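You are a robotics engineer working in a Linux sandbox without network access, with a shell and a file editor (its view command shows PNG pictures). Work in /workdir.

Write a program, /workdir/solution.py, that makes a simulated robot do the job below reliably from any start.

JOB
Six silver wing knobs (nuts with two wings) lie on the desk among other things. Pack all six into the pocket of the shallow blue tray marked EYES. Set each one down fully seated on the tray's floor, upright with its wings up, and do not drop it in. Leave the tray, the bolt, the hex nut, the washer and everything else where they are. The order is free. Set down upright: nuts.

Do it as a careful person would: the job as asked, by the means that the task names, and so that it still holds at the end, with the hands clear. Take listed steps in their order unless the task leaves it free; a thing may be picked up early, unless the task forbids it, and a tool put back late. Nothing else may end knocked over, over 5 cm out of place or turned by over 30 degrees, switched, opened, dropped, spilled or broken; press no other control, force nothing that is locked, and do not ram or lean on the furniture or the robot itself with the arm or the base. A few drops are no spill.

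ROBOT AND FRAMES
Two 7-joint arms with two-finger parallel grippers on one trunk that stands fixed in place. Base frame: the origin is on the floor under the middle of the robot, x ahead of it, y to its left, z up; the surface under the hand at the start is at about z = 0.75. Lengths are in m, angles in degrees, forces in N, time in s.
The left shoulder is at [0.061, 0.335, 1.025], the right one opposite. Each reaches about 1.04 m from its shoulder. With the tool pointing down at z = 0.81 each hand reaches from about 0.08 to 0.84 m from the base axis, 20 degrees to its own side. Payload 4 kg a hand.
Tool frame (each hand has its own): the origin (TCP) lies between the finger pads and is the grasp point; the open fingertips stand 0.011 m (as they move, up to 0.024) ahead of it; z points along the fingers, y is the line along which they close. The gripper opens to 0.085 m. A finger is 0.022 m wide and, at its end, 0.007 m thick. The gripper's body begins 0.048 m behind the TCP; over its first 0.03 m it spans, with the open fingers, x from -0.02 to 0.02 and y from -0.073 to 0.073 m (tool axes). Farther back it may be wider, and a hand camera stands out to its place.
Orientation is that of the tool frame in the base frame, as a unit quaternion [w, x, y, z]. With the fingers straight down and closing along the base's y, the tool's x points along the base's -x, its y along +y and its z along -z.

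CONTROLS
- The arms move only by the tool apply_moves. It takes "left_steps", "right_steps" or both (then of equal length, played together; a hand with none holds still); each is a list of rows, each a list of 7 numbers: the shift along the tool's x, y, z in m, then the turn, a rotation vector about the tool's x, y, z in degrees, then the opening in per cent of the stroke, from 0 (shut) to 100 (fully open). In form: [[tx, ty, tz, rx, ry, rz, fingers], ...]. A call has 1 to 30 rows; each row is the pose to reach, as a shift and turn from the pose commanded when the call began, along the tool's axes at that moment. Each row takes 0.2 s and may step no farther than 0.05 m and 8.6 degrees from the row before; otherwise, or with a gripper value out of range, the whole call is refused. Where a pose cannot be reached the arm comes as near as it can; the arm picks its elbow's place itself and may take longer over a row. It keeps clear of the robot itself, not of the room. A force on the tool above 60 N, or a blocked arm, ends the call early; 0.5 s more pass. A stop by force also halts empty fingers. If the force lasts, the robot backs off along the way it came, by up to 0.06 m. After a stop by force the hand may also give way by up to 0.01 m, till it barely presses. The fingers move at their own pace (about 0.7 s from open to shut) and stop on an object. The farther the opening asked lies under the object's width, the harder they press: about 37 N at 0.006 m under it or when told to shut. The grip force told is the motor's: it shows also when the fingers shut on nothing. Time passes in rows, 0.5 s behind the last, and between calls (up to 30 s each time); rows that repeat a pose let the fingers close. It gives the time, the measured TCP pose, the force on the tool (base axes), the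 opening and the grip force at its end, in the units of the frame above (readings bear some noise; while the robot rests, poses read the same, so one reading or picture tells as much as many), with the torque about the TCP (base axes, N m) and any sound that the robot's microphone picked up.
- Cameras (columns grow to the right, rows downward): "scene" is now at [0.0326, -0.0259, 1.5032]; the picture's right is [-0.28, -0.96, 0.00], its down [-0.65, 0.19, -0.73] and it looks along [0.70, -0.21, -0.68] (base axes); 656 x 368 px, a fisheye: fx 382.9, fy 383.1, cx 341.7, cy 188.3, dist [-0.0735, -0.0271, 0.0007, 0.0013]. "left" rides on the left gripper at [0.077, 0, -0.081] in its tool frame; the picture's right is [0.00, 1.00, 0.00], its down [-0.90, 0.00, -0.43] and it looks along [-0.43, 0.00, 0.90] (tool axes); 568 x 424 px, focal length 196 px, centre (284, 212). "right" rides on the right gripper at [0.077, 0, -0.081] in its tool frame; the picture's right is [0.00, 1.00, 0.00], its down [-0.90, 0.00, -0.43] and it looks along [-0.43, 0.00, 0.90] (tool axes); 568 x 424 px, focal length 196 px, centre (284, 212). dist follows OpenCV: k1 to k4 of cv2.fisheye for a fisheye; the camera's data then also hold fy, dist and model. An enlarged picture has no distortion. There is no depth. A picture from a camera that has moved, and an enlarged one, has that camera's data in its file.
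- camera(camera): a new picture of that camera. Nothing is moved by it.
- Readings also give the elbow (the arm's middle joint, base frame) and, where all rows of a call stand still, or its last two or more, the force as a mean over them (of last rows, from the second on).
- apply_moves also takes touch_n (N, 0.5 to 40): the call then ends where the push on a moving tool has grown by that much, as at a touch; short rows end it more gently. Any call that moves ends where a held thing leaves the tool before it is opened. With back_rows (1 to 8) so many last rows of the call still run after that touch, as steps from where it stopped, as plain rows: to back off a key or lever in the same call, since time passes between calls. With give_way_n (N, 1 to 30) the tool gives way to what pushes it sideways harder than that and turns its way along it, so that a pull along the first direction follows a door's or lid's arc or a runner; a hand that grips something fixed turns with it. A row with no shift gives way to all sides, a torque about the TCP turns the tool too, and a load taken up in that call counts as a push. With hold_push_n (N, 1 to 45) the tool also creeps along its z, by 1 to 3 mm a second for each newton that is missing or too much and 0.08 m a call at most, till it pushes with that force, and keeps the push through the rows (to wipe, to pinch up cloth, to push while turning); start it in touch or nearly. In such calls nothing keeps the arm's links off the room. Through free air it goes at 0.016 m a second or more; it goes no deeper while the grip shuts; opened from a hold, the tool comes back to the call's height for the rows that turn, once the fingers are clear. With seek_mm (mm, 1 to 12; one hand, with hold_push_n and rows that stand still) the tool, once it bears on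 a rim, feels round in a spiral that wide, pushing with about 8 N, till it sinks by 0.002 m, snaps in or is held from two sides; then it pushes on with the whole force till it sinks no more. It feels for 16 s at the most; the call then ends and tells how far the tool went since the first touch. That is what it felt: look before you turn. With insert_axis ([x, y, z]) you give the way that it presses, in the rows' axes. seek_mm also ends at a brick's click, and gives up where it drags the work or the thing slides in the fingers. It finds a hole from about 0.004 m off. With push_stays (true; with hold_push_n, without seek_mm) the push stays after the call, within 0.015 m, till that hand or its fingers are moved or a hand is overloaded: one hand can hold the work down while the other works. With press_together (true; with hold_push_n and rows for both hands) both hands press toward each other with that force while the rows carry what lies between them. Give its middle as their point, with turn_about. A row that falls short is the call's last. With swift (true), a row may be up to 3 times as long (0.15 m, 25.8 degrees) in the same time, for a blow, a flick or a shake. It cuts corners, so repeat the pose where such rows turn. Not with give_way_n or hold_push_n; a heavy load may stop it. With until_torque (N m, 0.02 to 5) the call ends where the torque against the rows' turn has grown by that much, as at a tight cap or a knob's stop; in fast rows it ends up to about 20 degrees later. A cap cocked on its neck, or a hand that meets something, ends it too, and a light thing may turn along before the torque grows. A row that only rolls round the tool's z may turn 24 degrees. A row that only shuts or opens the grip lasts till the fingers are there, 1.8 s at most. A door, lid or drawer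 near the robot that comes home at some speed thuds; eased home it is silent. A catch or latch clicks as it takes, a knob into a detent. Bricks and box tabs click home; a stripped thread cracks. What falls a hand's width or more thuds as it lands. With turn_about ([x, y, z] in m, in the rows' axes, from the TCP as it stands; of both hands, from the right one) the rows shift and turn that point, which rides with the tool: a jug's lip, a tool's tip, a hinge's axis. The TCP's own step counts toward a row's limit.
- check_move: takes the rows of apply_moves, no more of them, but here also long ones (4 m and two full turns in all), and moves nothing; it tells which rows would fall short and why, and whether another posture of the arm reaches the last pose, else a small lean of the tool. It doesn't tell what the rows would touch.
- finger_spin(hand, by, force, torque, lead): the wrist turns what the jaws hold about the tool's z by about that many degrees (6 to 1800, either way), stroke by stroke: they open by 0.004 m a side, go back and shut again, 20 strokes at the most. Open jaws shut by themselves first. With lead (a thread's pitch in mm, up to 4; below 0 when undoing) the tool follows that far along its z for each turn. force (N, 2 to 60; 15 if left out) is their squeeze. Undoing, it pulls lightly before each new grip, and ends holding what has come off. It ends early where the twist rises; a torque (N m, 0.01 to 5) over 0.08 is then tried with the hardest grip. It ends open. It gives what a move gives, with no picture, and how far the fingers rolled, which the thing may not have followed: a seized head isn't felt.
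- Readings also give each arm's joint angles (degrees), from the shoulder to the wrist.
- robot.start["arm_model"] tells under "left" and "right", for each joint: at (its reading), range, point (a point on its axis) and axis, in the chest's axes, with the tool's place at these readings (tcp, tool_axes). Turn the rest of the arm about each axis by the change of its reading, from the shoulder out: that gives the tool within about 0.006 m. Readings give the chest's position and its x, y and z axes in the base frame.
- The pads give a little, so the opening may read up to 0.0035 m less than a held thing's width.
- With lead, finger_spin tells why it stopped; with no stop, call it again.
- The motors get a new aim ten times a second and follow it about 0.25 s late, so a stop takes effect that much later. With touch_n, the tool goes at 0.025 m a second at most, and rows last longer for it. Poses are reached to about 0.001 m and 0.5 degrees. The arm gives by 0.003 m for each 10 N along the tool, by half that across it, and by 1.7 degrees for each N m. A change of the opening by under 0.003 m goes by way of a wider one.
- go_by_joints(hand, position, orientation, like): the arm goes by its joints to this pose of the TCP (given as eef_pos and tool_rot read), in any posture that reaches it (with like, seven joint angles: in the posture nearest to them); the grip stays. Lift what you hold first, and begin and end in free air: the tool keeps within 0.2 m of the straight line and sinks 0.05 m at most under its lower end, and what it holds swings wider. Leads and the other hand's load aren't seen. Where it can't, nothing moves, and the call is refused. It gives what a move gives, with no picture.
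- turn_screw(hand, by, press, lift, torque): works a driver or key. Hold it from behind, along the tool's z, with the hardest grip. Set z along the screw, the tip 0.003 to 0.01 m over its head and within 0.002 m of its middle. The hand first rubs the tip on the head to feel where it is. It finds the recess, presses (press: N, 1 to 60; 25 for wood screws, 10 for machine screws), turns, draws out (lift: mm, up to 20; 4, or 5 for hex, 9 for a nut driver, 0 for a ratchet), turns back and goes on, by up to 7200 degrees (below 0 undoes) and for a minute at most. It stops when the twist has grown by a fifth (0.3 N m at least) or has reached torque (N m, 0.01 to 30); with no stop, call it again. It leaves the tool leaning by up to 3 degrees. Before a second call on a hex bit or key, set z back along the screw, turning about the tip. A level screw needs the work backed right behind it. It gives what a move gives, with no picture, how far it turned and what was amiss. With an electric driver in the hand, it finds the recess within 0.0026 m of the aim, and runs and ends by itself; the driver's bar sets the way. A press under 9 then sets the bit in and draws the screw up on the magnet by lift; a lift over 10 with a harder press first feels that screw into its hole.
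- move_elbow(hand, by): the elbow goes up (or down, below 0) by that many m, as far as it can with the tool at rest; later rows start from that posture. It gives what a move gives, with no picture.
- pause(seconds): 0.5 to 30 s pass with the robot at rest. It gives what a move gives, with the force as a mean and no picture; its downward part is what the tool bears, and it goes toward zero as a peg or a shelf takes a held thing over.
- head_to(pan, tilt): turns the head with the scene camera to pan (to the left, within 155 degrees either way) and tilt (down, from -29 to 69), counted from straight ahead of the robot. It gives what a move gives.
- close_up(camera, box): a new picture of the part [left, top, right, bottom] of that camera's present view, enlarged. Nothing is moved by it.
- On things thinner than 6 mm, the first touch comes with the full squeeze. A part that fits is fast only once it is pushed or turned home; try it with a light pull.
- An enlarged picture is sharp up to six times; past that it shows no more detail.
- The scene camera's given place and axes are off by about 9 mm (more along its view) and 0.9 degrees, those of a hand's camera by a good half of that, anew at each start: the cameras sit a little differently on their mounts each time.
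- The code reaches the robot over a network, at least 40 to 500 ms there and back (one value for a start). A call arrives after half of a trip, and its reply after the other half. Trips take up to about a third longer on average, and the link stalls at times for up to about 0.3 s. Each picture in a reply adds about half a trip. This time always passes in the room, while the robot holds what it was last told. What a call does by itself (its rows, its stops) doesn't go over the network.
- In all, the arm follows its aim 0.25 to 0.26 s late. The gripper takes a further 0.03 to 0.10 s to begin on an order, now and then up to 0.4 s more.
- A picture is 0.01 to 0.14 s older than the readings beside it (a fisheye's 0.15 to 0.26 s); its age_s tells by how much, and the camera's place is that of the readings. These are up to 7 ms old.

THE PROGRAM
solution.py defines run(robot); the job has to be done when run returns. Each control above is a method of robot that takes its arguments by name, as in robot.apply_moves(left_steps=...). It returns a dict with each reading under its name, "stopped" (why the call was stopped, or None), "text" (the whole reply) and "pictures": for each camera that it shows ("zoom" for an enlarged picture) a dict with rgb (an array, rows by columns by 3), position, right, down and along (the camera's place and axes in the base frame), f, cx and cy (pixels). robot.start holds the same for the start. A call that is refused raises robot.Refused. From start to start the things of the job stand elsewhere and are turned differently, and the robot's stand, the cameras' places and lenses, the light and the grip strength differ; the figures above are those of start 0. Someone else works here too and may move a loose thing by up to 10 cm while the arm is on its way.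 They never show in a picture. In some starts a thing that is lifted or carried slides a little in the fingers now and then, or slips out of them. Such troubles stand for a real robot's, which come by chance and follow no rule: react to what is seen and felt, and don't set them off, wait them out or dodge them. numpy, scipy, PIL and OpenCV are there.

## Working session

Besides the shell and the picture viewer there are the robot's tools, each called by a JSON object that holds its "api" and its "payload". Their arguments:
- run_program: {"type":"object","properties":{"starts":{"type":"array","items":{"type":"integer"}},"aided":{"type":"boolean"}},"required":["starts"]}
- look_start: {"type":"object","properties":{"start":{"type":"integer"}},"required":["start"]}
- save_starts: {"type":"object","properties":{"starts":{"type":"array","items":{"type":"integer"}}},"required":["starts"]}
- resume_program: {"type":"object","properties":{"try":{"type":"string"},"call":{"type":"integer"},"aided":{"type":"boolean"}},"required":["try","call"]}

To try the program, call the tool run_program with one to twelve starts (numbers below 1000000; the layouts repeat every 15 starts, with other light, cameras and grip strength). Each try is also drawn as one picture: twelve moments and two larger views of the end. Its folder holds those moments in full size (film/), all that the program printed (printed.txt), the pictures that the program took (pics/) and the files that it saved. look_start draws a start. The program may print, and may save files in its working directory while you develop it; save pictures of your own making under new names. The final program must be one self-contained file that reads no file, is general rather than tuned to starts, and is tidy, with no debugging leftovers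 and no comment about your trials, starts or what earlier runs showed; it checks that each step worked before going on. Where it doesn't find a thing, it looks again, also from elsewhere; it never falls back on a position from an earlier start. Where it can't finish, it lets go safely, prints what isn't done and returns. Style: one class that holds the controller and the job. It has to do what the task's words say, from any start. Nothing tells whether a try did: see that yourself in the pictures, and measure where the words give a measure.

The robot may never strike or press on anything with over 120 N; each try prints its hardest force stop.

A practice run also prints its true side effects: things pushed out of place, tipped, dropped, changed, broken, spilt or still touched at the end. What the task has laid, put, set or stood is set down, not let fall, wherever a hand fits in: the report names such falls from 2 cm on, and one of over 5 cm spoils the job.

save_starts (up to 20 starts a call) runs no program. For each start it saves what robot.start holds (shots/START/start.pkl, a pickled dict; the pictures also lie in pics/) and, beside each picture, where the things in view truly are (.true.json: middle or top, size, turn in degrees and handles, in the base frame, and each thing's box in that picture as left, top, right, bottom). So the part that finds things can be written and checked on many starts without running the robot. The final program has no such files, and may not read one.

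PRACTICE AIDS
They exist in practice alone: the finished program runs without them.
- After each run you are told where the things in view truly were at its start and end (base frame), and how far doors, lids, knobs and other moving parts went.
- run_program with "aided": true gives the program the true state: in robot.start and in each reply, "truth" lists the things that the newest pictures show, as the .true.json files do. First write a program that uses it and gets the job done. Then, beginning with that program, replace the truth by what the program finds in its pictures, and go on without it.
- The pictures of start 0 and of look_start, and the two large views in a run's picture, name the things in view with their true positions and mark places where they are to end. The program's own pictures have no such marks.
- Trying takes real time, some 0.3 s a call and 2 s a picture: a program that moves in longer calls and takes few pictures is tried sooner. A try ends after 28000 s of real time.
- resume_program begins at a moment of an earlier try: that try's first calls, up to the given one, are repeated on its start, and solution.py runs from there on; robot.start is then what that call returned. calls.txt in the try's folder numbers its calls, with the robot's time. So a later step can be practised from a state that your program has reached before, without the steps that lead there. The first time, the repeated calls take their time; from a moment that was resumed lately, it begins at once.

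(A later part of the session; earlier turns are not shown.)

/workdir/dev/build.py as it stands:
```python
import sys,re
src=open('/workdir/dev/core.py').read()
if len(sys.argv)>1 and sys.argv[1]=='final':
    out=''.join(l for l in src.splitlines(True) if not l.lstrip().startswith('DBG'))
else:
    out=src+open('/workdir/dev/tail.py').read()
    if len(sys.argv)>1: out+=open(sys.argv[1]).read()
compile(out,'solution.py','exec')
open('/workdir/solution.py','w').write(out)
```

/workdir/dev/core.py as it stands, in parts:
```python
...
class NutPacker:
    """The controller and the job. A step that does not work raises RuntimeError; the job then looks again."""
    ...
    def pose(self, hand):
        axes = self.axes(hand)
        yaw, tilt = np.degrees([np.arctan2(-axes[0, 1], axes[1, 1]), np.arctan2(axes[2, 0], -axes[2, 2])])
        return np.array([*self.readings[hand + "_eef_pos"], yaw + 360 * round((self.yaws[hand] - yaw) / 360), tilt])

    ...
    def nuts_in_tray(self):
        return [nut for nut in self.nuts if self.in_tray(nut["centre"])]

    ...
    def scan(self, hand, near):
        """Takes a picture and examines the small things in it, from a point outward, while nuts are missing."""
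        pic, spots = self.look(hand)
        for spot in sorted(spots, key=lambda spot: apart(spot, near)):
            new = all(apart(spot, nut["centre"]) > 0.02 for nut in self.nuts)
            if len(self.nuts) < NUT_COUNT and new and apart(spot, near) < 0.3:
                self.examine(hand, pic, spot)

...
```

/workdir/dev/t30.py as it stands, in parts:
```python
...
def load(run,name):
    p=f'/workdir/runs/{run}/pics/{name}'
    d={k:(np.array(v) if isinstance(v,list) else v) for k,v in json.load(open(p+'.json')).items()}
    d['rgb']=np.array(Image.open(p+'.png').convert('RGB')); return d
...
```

View /workdir/runs/027_start115/pics/270_right.png

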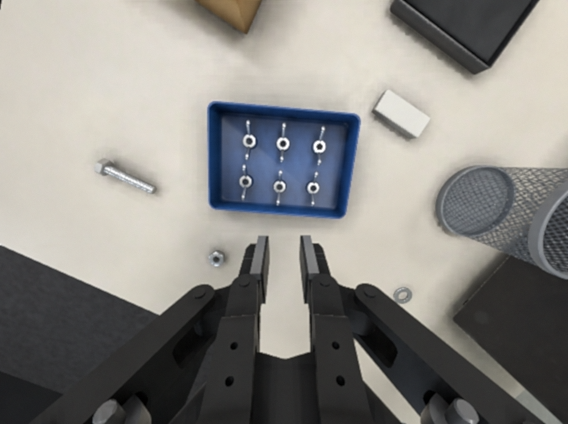

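```bash
cd /workdir/runs/026_start118; grep -n "apply_moves\|TROUBLE\|plan \|travel" dbg.txt | cut -c1-200 | sed -n 45,110p; cat printed.txt; head -5 calls.txt
```

```text
111:#59 apply_moves right t=154.4 rows=6 p=[0.714, 0.0113, 0.8406] w=0.0209 F=[-0.1, -0.1, -0.7] j=[ 56  60  53  76 118 -38  25] e=[ 0.27 -0.03  1.23] 
112:   travel right [  0.714   0.011   0.841 375.283 -31.024] [  0.681  -0.053   0.889 240.      0.   ] [[0.7, -0.01, 0.86, 347.24, -25.54], [0.69, -0.02, 0.86, 315.88, -15.83]] clear [0.038] [0.038 0
113:#60 apply_moves right t=160.4 rows=21 p=[0.68, -0.0535, 0.8884] w=0.0209 F=[0.4, -0.8, 0.0] j=[  40   69   72   38  116  -96 -124] e=[ 0.36 -0.08  1.17] 
119:  plan [ 0.4516 -0.2568  0.7596] 30 upright right hub [  0.452  -0.257   0.775 210.424   0.   ] skew 0 open 0.028 -> [  0.672  -0.022   0.779 178.598   0.   ] toll 0.0 pick 0.15 place 0.46
120:   travel right [  0.68   -0.054   0.888 240.257   0.355] [  0.452  -0.257   0.835 210.424   0.   ] straight clear [0.039] [0.049 0.067] 0
121:#63 apply_moves right t=167.0 rows=10 p=[0.4513, -0.2567, 0.8344] w=0.0282 F=[-0.2, -0.9, -0.6] j=[  58   58   84  114  118  -73 -100] e=[ 0.26 -0.03  1.24] 
126:  plan [ 0.4494 -0.2561  0.7596] 31 upright right hub [  0.449  -0.256   0.775 210.845   0.   ] skew 0 open 0.028 -> [  0.672  -0.022   0.779 178.598   0.   ] toll 0.0 pick 0.04 place 0.46
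127:   travel right [  0.451  -0.257   0.834 210.269  -0.111] [  0.449  -0.256   0.815 210.845   0.   ] straight clear [0.067] [0.067 0.069] 0
128:#66 apply_moves right t=171.4 rows=2 p=[0.4493, -0.2549, 0.8158] w=0.0282 F=[-0.2, 0.0, 0.6] j=[ 58  59  82 116 116 -71 -98] e=[ 0.26 -0.03  1.23] 
129:#67 apply_moves right t=172.9 rows=3 p=[0.4501, -0.2566, 0.8046] w=0.0282 F=[1.0, -0.3, -0.5] j=[ 57  60  81 116 114 -70 -97] e=[ 0.27 -0.02  1.23] 
130:#68 apply_moves right t=174.5 rows=4 p=[0.4496, -0.2574, 0.786] w=0.0282 F=[-0.6, 0.2, 0.8] j=[ 56  62  79 117 111 -69 -95] e=[ 0.28 -0.02  1.21] 
131:#69 apply_moves right t=176.6 rows=6 p=[0.4486, -0.2545, 0.7746] w=0.0282 F=[0.6, -0.3, -0.4] j=[ 56  63  78 118 109 -67 -94] e=[ 0.28 -0.02  1.21] 
132:#70 apply_moves right t=177.9 rows=2 p=[0.4485, -0.2547, 0.7746] w=0.0123 F=[0.3, 0.4, 0.3] j=[ 56  63  77 118 109 -68 -94] e=[ 0.28 -0.02  1.21] 
133:#71 apply_moves right t=179.8 rows=5 p=[0.449, -0.2546, 0.8183] w=0.0123 F=[0.2, -0.3, 0.1] j=[ 58  59  82 116 116 -71 -98] e=[ 0.26 -0.03  1.23] 
134:  plan [ 0.4494 -0.2561  0.7596] 31 upright right hub [  0.449  -0.256   0.775 210.845   0.   ] skew 0 open 0.028 -> [  0.672  -0.022   0.779 178.598   0.   ] toll 0.0 pick 0.00 place 0.46
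135:   travel right [  0.449  -0.255   0.818 210.852   0.08 ] [  0.672  -0.022   0.817 178.598   0.   ] [[0.52, -0.19, 0.82, 207.46, 1.14], [0.61, -0.07, 0.82, 187.71, -2.66]] clear [0.01] [0.069 0.01
136:#72 apply_moves right t=187.5 rows=21 p=[0.6507, -0.0393, 0.8165] w=0.0123 F=[0.7, -0.6, 0.0] j=[  49   81   94   51   95  -99 -175] e=[ 0.34 -0.03  1.09] 
137:TROUBLE the right hand did not get where it was sent: out of reach
138:   travel right [  0.651  -0.039   0.816 181.947  -0.915] [  0.449  -0.254   0.817 210.851   0.27 ] straight clear [0.009] [0.009 0.071] 0
139:#73 apply_moves right t=192.0 rows=18 p=[0.4466, -0.2547, 0.8175] w=0.0123 F=[0.7, -0.8, -0.5] j=[ 59  77 100 117 106 -93 -90] e=[0.28 0.02 1.12] 
140:#74 apply_moves right t=193.5 rows=3 p=[0.4483, -0.2545, 0.8054] w=0.0123 F=[-0.3, -0.5, -0.3] j=[ 58  77  99 117 105 -92 -89] e=[0.29 0.01 1.11] 
141:#75 apply_moves right t=195.4 rows=5 p=[0.4456, -0.2531, 0.7798] w=0.0123 F=[-0.1, 0.9, -0.2] j=[ 59  80  96 118 101 -91 -89] e=[0.29 0.02 1.09] 
142:#76 apply_moves right t=197.3 rows=5 p=[0.4463, -0.2544, 0.7745] w=0.0123 F=[0.0, 0.7, 0.0] j=[ 58  80  96 118 101 -90 -89] e=[0.29 0.02 1.09] stopped in row 5 (right hand): the force on the tool 
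143:#77 apply_moves right t=198.6 rows=2 p=[0.4462, -0.2532, 0.7754] w=0.0201 F=[-0.8, -0.8, -0.2] j=[ 59  80  96 118 101 -90 -89] e=[0.29 0.02 1.09] 
144:#78 apply_moves right t=200.8 rows=7 p=[0.4468, -0.2555, 0.8391] w=0.0201 F=[0.1, -1.1, -0.5] j=[ 59  74 102 116 109 -93 -91] e=[0.28 0.01 1.14] 
145:   travel right [  0.447  -0.256   0.839 210.851   0.442] [  0.628  -0.024   0.889 210.      0.   ] straight clear [0.067] [0.072 0.077] 0
146:#79 apply_moves right t=204.2 rows=10 p=[0.6275, -0.0222, 0.8876] w=0.0201 F=[0.1, -0.2, -0.1] j=[  52   73   91   51  102 -102 -149] e=[ 0.32 -0.02  1.14] 
153:   travel right [  0.628  -0.022   0.888 210.268  -0.242] [  0.427  -0.235   0.906 315.      0.   ] straight clear [0.077] [0.074 0.122] 0
154:#82 apply_moves right t=211.0 rows=15 p=[0.4256, -0.2358, 0.9056] w=0.0201 F=[0.5, -0.3, -0.3] j=[ 66  43  84 113 134 -70  -9] e=[ 0.19 -0.07  1.33] 
160:  plan [ 0.447  -0.2546  0.7596] 30 upright right hub [  0.447  -0.255   0.775 209.553   0.   ] skew 0 open 0.028 -> [  0.672  -0.022   0.779 178.653   0.   ] toll 0.0 pick 0.24 place 0.46
161:   travel right [  0.426  -0.236   0.906 314.866   0.15 ] [  0.447  -0.255   0.835 209.553   0.   ] straight clear [0.077] [0.122 0.077] 0
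162:#85 apply_moves right t=218.7 rows=16 p=[0.4479, -0.2561, 0.8374] w=0.0272 F=[0.0, -0.1, 0.1] j=[ 60  66  93 115 114 -82 -96] e=[ 0.27 -0.    1.19] 
167:  plan [ 0.4465 -0.2543  0.7596] 30 upright right hub [  0.446  -0.254   0.775 209.969   0.   ] skew 0 open 0.028 -> [  0.672  -0.022   0.779 178.653   0.   ] toll 0.0 pick 0.16 place 0.46
168:   travel right [  0.448  -0.256   0.837 209.324   0.053] [  0.446  -0.254   0.815 209.969   0.   ] straight clear [0.076] [0.076 0.078] 0
169:#88 apply_moves right t=223.1 rows=2 p=[0.4457, -0.2537, 0.815] w=0.0272 F=[-0.1, -0.7, 0.2] j=[ 60  68  91 117 110 -81 -94] e=[0.27 0.   1.18] 
170:#89 apply_moves right t=224.5 rows=3 p=[0.4459, -0.2544, 0.8017] w=0.0272 F=[0.2, -0.3, 0.4] j=[ 58  69  89 117 109 -81 -94] e=[0.28 0.   1.17] 
171:#90 apply_moves right t=226.2 rows=4 p=[0.4474, -0.2543, 0.7867] w=0.0272 F=[0.5, 0.3, 0.4] j=[ 59  71  88 118 106 -80 -93] e=[0.28 0.   1.16] 
172:#91 apply_moves right t=228.3 rows=6 p=[0.4468, -0.2532, 0.7751] w=0.0272 F=[0.3, 0.5, 0.5] j=[ 58  72  87 118 105 -79 -92] e=[0.28 0.01 1.15] 
173:#92 apply_moves right t=229.6 rows=2 p=[0.4469, -0.253, 0.7753] w=0.0126 F=[0.1, 0.1, 0.5] j=[ 58  72  87 118 105 -79 -92] e=[0.28 0.01 1.15] 
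174:#93 apply_moves right t=231.5 rows=5 p=[0.4472, -0.2532, 0.8154] w=0.0126 F=[0.2, 0.5, -0.2] j=[ 59  68  91 116 110 -81 -94] e=[ 0.27 -0.    1.18] 
175:  plan [ 0.4465 -0.2543  0.7596] 30 upright right hub [  0.446  -0.254   0.775 209.969   0.   ] skew 0 open 0.028 -> [  0.672  -0.022   0.779 178.653   0.   ] toll 0.0 pick 0.00 place 0.46
176:   travel right [  0.447  -0.253   0.815 210.27    0.311] [  0.672  -0.022   0.817 178.653   0.   ] [[0.51, -0.2, 0.82, 194.97, 0.28], [0.61, -0.11, 0.82, 177.46, 1.86]] clear [0.009] [0.078 0.017
177:#94 apply_moves right t=238.7 rows=21 p=[0.6516, -0.0551, 0.8173] w=0.0126 F=[-0.5, -0.3, -0.6] j=[  50   82   97   56   92 -100 -175] e=[ 0.34 -0.02  1.08] 
178:TROUBLE the right hand did not get where it was sent: out of reach
179:   travel right [  0.652  -0.055   0.817 178.167   0.686] [  0.447  -0.253   0.817 210.269  -0.06 ] straight clear [0.01] [0.01  0.078] 0
180:#95 apply_moves right t=243.0 rows=17 p=[0.4469, -0.2536, 0.8179] w=0.0126 F=[-0.3, 0.0, 0.2] j=[ 59  76 100 116 107 -93 -91] e=[0.28 0.01 1.12] 
181:#96 apply_moves right t=244.5 rows=3 p=[0.4465, -0.2531, 0.8065] w=0.0126 F=[-0.6, -0.5, 0.0] j=[ 59  77  99 116 106 -92 -91] e=[0.29 0.02 1.11] 
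182:#97 apply_moves right t=246.6 rows=6 p=[0.447, -0.2532, 0.781] w=0.0126 F=[0.8, 1.1, 0.5] j=[ 58  80  96 117 102 -91 -90] e=[0.29 0.01 1.09] 
183:#98 apply_moves right t=248.4 rows=5 p=[0.4469, -0.2538, 0.7754] w=0.0126 F=[-0.4, 0.9, -0.9] j=[ 58  80  96 117 102 -90 -90] e=[0.29 0.02 1.09] stopped in row 5 (right hand): the force on the too
184:#99 apply_moves right t=249.8 rows=2 p=[0.4469, -0.2529, 0.7752] w=0.0203 F=[-0.4, -1.6, -0.2] j=[ 59  80  96 117 102 -90 -90] e=[0.29 0.02 1.09] 
185:#100 apply_moves right t=252.1 rows=7 p=[0.4466, -0.2527, 0.8414] w=0.0208 F=[0.0, -0.3, -0.4] j=[ 60  74 102 114 110 -93 -92] e=[0.28 0.01 1.14] 
186:   travel right [  0.447  -0.253   0.841 210.27   -0.532] [  0.628  -0.024   0.889 210.      0.   ] straight clear [0.073] [0.078 0.075] 0
187:#101 apply_moves right t=255.6 rows=10 p=[0.6253, -0.0238, 0.8859] w=0.0208 F=[-0.4, -1.5, 0.0] j=[  52   73   91   53  103 -101 -148] e=[ 0.32 -0.02  1.14] 
194:   travel right [  0.625  -0.024   0.886 210.269   0.06 ] [  0.41   -0.391   0.882 255.     24.   ] straight clear [0.048] [0.077 0.135] 0
195:#104 apply_moves right t=262.1 rows=14 p=[0.413, -0.3922, 0.883] w=0.0208 F=[0.3, 0.5, 0.8] j=[ 20  49  82 118 118 -90 -16] e=[ 0.37 -0.23  1.29] 
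200:  plan [ 0.5841 -0.0988  0.7596] 76 upright right hub [  0.584  -0.101   0.777 255.504  10.   ] skew 0 open 0.028 -> [  0.671   0.015   0.781 178.633  10.   ] toll 0.0 pick 0.04 place 0.47
201:   travel right [  0.413  -0.392   0.883 254.658  24.189] [  0.584  -0.101   0.837 255.504  10.   ] [[0.47, -0.29, 0.87, 254.94, 19.46], [0.53, -0.2, 0.85, 255.22, 14.73]] clear [0.025] [0.131 0.0
202:#107 apply_moves right t=269.8 rows=13 p=[0.5809, -0.1006, 0.837] w=0.0277 F=[-0.2, 0.5, 0.0] j=[ 56  67  81  86 104 -85 -77] e=[ 0.28 -0.01  1.19] 
208:  plan [ 0.5826 -0.0989  0.7596] 77 upright right hub [  0.583  -0.099   0.775 257.126   0.   ] skew 0 open 0.028 -> [  0.672  -0.022   0.779 178.633   0.   ] toll 0.0 pick 0.00 place 0.47
209:   travel right [  0.581  -0.101   0.837 255.386   9.916] [  0.583  -0.099   0.815 257.126   0.   ] straight clear [0.057] [0.059 0.057] 0
210:#110 apply_moves right t=274.9 rows=3 p=[0.5847, -0.0994, 0.8158] w=0.0277 F=[-0.5, 1.1, -0.1] j=[ 57  72  82  78 110 -86 -84] e=[0.29 0.   1.15] 
211:#111 apply_moves right t=276.3 rows=3 p=[0.5808, -0.0986, 0.8044] w=0.0277 F=[0.1, 0.2, 0.1] j=[ 57  72  81  79 109 -86 -84] e=[0.29 0.   1.15] 
212:#112 apply_moves right t=278.0 rows=4 p=[0.5834, -0.0973, 0.7851] w=0.0277 F=[0.9, 0.6, 0.6] j=[ 57  74  80  79 108 -83 -84] e=[0.29 0.01 1.14] 
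213:#113 apply_moves right t=279.8 rows=5 p=[0.5826, -0.0996, 0.7756] w=0.0277 F=[-0.7, -0.3, 0.3] j=[ 57  75  80  80 107 -83 -82] e=[0.29 0.   1.13] 
214:#114 apply_moves right t=281.1 rows=2 p=[0.5827, -0.0986, 0.7758] w=0.0125 F=[-0.1, 0.0, 0.2] j=[ 57  75  80  80 107 -83 -82] e=[0.29 0.01 1.13] 
215:#115 apply_moves right t=283.0 rows=5 p=[0.5823, -0.0992, 0.8168] w=0.0125 F=[0.6, 0.4, 0.0] j=[ 57  71  82  78 110 -86 -84] e=[0.28 0.   1.15] 
Looking again, as the right hand did not get where it was sent: out of reach
Looking again, as the right hand did not get where it was sent: out of reach
Looking again, as the right hand did not get where it was sent: out of reach
Looking again, as the fingers did not close on the nut as they should
Looking again, as the right hand did not get where it was sent: out of reach
Looking again, as the right hand did not get where it was sent: out of reach
Setting the nut down here, as the right hand did not get where it was sent: out of reach
Stopping, as the right hand did not get where it was sent: out of reach
Not done: 1 of the six wing nuts do not stand upright in the tray.
1 4.3 s apply_moves
2 8.5 s apply_moves
3 10.0 s head_to
4 10.4 s close_up
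5 12.3 s apply_moves
```

```bash
cd /workdir/runs/026_start118; sed -n 58,63p calls.txt; sed -n 113,118p dbg.txt | cut -c1-250; cd /workdir/dev; python - <<'E'
import pickle,numpy as np,zlib,base64
L=pickle.load(open('/workdir/runs/026_start118/log.pkl','rb'))
print(L['mounts'],L['tray'])
blob=base64.b64encode(zlib.compress(pickle.dumps(dict(top=L['top'],desk=L['desk'],mounts=L['mounts'],tray=L['tray'])))).decode()
open('res118.py','w').write(f'''
import base64, zlib
def _resumed(self):
    S=_pickle.loads(zlib.decompress(base64.b64decode("{blob}")))
    self.top,self.desk,self.mounts,self.tray=S["top"].copy(),S["desk"],S["mounts"],S["tray"].copy()
    self.working="right"; self.yaws={{"left":90,"right":240}}
    self.scan("right", self.pose("right"))
    for n in self.nuts_in_tray(): n["moves"]=1
NutPacker.clear_the_view=lambda s:None
NutPacker.look_with_head=lambda s:None
NutPacker.survey=_resumed
''')
E
python build.py res118.py
```

```text
58 152.3 s apply_moves
59 154.4 s apply_moves
60 160.4 s apply_moves
61 160.8 s camera
62 162.3 s close_up
63 167.0 s apply_moves
#60 apply_moves right t=160.4 rows=21 p=[0.68, -0.0535, 0.8884] w=0.0209 F=[0.4, -0.8, 0.0] j=[  40   69   72   38  116  -96 -124] e=[ 0.36 -0.08  1.17] 
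#61 camera {'camera': 'right'}
      tray [ 0.6948  0.0146 88.5977] 0.98
      spots [[0.484, 0.012], [0.526, 0.168], [0.544, 0.024], [0.58, 0.17], [0.584, 0.126], [0.586, -0.096], [0.72, 0.014], [0.742, 0.094], [0.768, -0.05], [0.922, -0.102]]
#62 close_up {'camera': 'right', 'box': [225, 75, 337, 160]}
      fit [0.718 0.014] upright ('upright', [0.7197, 0.0136], -3, 0.78) None
{'left': array([-0.0053487 ,  0.00222032, -0.00274931,  0.1788145 ]), 'right': array([ 0.00092053, -0.0010069 ,  0.0007027 , -0.16946629])} [6.94984732e-01 1.45405951e-02 8.86215622e+01]
```

{"api": "resume_program", "payload": {"try": "runs/026_start118", "call": 60}}

```text
start 118: the program ran to its end; ended at 439 s after 135 calls; force stops 0; side effects: none; picture: runs/028_start118/film.png
truly, at the start (base frame, m): wing nut middle [0.604, 0.234, 0.76], turned 70.0 degrees; eye tray middle [0.695, 0.015, 0.766], turned 89.0 degrees; wing nut middle [0.522, 0.175, 0.76], turned -117.0 degrees; wing nut middle [0.482, 0.013, 0.76], turned -118.0 degrees; wing nut middle [0.45, -0.256, 0.76], turned -149.0 degrees; wing nut middle [0.55, -0.341, 0.76], turned 103.0 degrees; wing nut middle [0.583, -0.098, 0.76], turned -103.0 degrees; vision computer power button middle [0.613, -0.398, 0.977], slid to -0.0 (shut 0.0, open 0.002); bolt middle [0.58, 0.15, 0.759], turned -90.0 degrees; nut middle [0.54, 0.025, 0.754], turned -90.0 degrees; washer middle [0.61, -0.21, 0.751], turned -90.0 degrees; vision computer middle [0.802, -0.36, 0.934], turned -90.0 degrees; brass screw eye middle [0.8, 0.2, 0.804], turned -90.0 degrees; brass screw eye middle [0.8, 0.14, 0.804], turned -90.0 degrees; pen pot middle [0.75, -0.2, 0.799], turned -90.0 degrees; brass screw eye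 middle [0.8, 0.26, 0.804], turned -90.0 degrees
truly, at the end (base frame, m): wing nut middle [0.718, 0.052, 0.764], turned -1.0 degrees; eye tray middle [0.696, 0.015, 0.766], turned 89.0 degrees; wing nut middle [0.718, -0.023, 0.764], turned 179.0 degrees; wing nut middle [0.676, 0.052, 0.764], turned 180.0 degrees; wing nut middle [0.673, -0.022, 0.764], turned 179.0 degrees; wing nut middle [0.721, 0.014, 0.764], turned 177.0 degrees; wing nut middle [0.674, 0.016, 0.764], turned 178.0 degrees; capture button middle [0.425, 0.68, 0.784], slid to -0.0 (shut 0.0, open 0.002); washer middle [0.61, -0.21, 0.751], turned -90.0 degrees; vision computer middle [0.802, -0.36, 0.934], turned -90.0 degrees
truly, parts that move: vision computer power button slides from 0 (shut) to 2 (open) mm: -0 at the start, -0 to -0 on the way, -0 at the end; capture button slides from 0 (shut) to 2 (open) mm: -0 at the start, -0 to -0 on the way, -0 at the end
All six wing nuts stand upright in the tray.
```

```bash
cd /workdir/runs/028_start118; grep -n -A3 -B2 "UNTWIST" dbg.txt | cut -c1-220; grep -c apply_moves dbg.txt; grep TROUBLE dbg.txt
```

```text
19-      fit [ 0.922 -0.104] upright ('upright', [0.9387, -0.1081], 166, 0.25) ('on its hub', [0.9125, -0.1089], 236, 0.24)
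20-#10 apply_moves right t=176.4 rows=16 p=[0.4494, -0.0547, 1.1903] w=0.0208 F=[-0.5, -0.8, 0.3] j=[  66   35   79   50  140 -116 -129] e=[ 0.17 -0.11  1.36] 
21:UNTWIST [  0.449  -0.055   1.19  240.257   0.198]
22-#11 go_by_joints right t=192.1 rows=0 p=[0.4504, -0.2201, 1.1894] w=0.0208 F=[0.4, 0.1, 0.0] j=[-13  18 -45  64  13 103 153] e=[ 0.18 -0.37  1.43] 
23-#12 apply_moves right t=194.8 rows=9 p=[0.3968, -0.22, 0.9599] w=0.0208 F=[-0.9, -0.2, -1.1] j=[-12  16 -37 109  11  59 110] e=[ 0.17 -0.36  1.43] 
24-   travel right [  0.397  -0.22    0.96  320.122   0.03 ] [  0.513   0.164   0.906 285.      0.   ] straight clear [0.111] [0.158 0.111] 0
82
```

```bash
cd /workdir/dev; cp core.py core_v4.py; python build.py final; cp ../solution.py final_v4.py; grep -n -i "dbg\|pickle\|open(\|truth\|start [0-9]\|trial" ../solution.py; awk 'length>120{print FNR": "length}' ../solution.py; wc ../solution.py; python - <<'E'
import ast,collections
t=ast.parse(open('/workdir/solution.py').read())
loads=collections.Counter(n.id for n in ast.walk(t) if isinstance(n,ast.Name) and isinstance(n.ctx,ast.Load))
attrs=collections.Counter(n.attr for n in ast.walk(t) if isinstance(n,ast.Attribute) and isinstance(n.ctx,ast.Load))
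for n in ast.walk(t):
    if isinstance(n,ast.FunctionDef):
        if not loads[n.name] and not attrs[n.name]: print('unused def',n.name)
        L={m.id for m in ast.walk(n) if isinstance(m,ast.Name) and isinstance(m.ctx,ast.Load)}
        for m in ast.walk(n):
            if isinstance(m,ast.Name) and isinstance(m.ctx,ast.Store) and m.id not in L and m.id!='_': print('unused local',n.name,m.id)
        for a in n.args.args:
            if a.arg not in L: print('unused arg',n.name,a.arg)
for n in t.body:
    if isinstance(n,ast.Assign):
        for m in ast.walk(n):
            if isinstance(m,ast.Name) and isinstance(m.ctx,ast.Store) and not loads[m.id]: print('unused const',m.id)
E
```

```text
352:        trials = []
357:            trials.append((scores.max() / len(points), centre[0], centre[1], yaw))
358:        for trial in sorted(trials)[-2:]:
359:            v = climb(lambda v: agreement(v)[0].mean(), trial[1:], (0.0006, 0.0006, 2.5), 0.1)
404:    trials = sorted(grid, key=lambda offset: score(offset, coarse))[-4:]
406:        trials = [climb(lambda v: score(v, field), v, (0.0003, 0.0003, 0.001, 0.4), 0.05) for v in trials]
407:    best = max(trials, key=lambda offset: score(offset, fine))
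676:                trials = vias + spread * self.random.normal(size=(60, 2, 5)) * (0.08, 0.08, 0.02 * attempt, 40, 15)
677:                trials[..., 2] = np.maximum(trials[..., 2], lowest)
678:                trials[0] = vias
679:                vias = trials[assess(trials, 8 + 3 * attempt)[0].argmin()]
 1169  7620 61890 ../solution.py
unused def __init__
```

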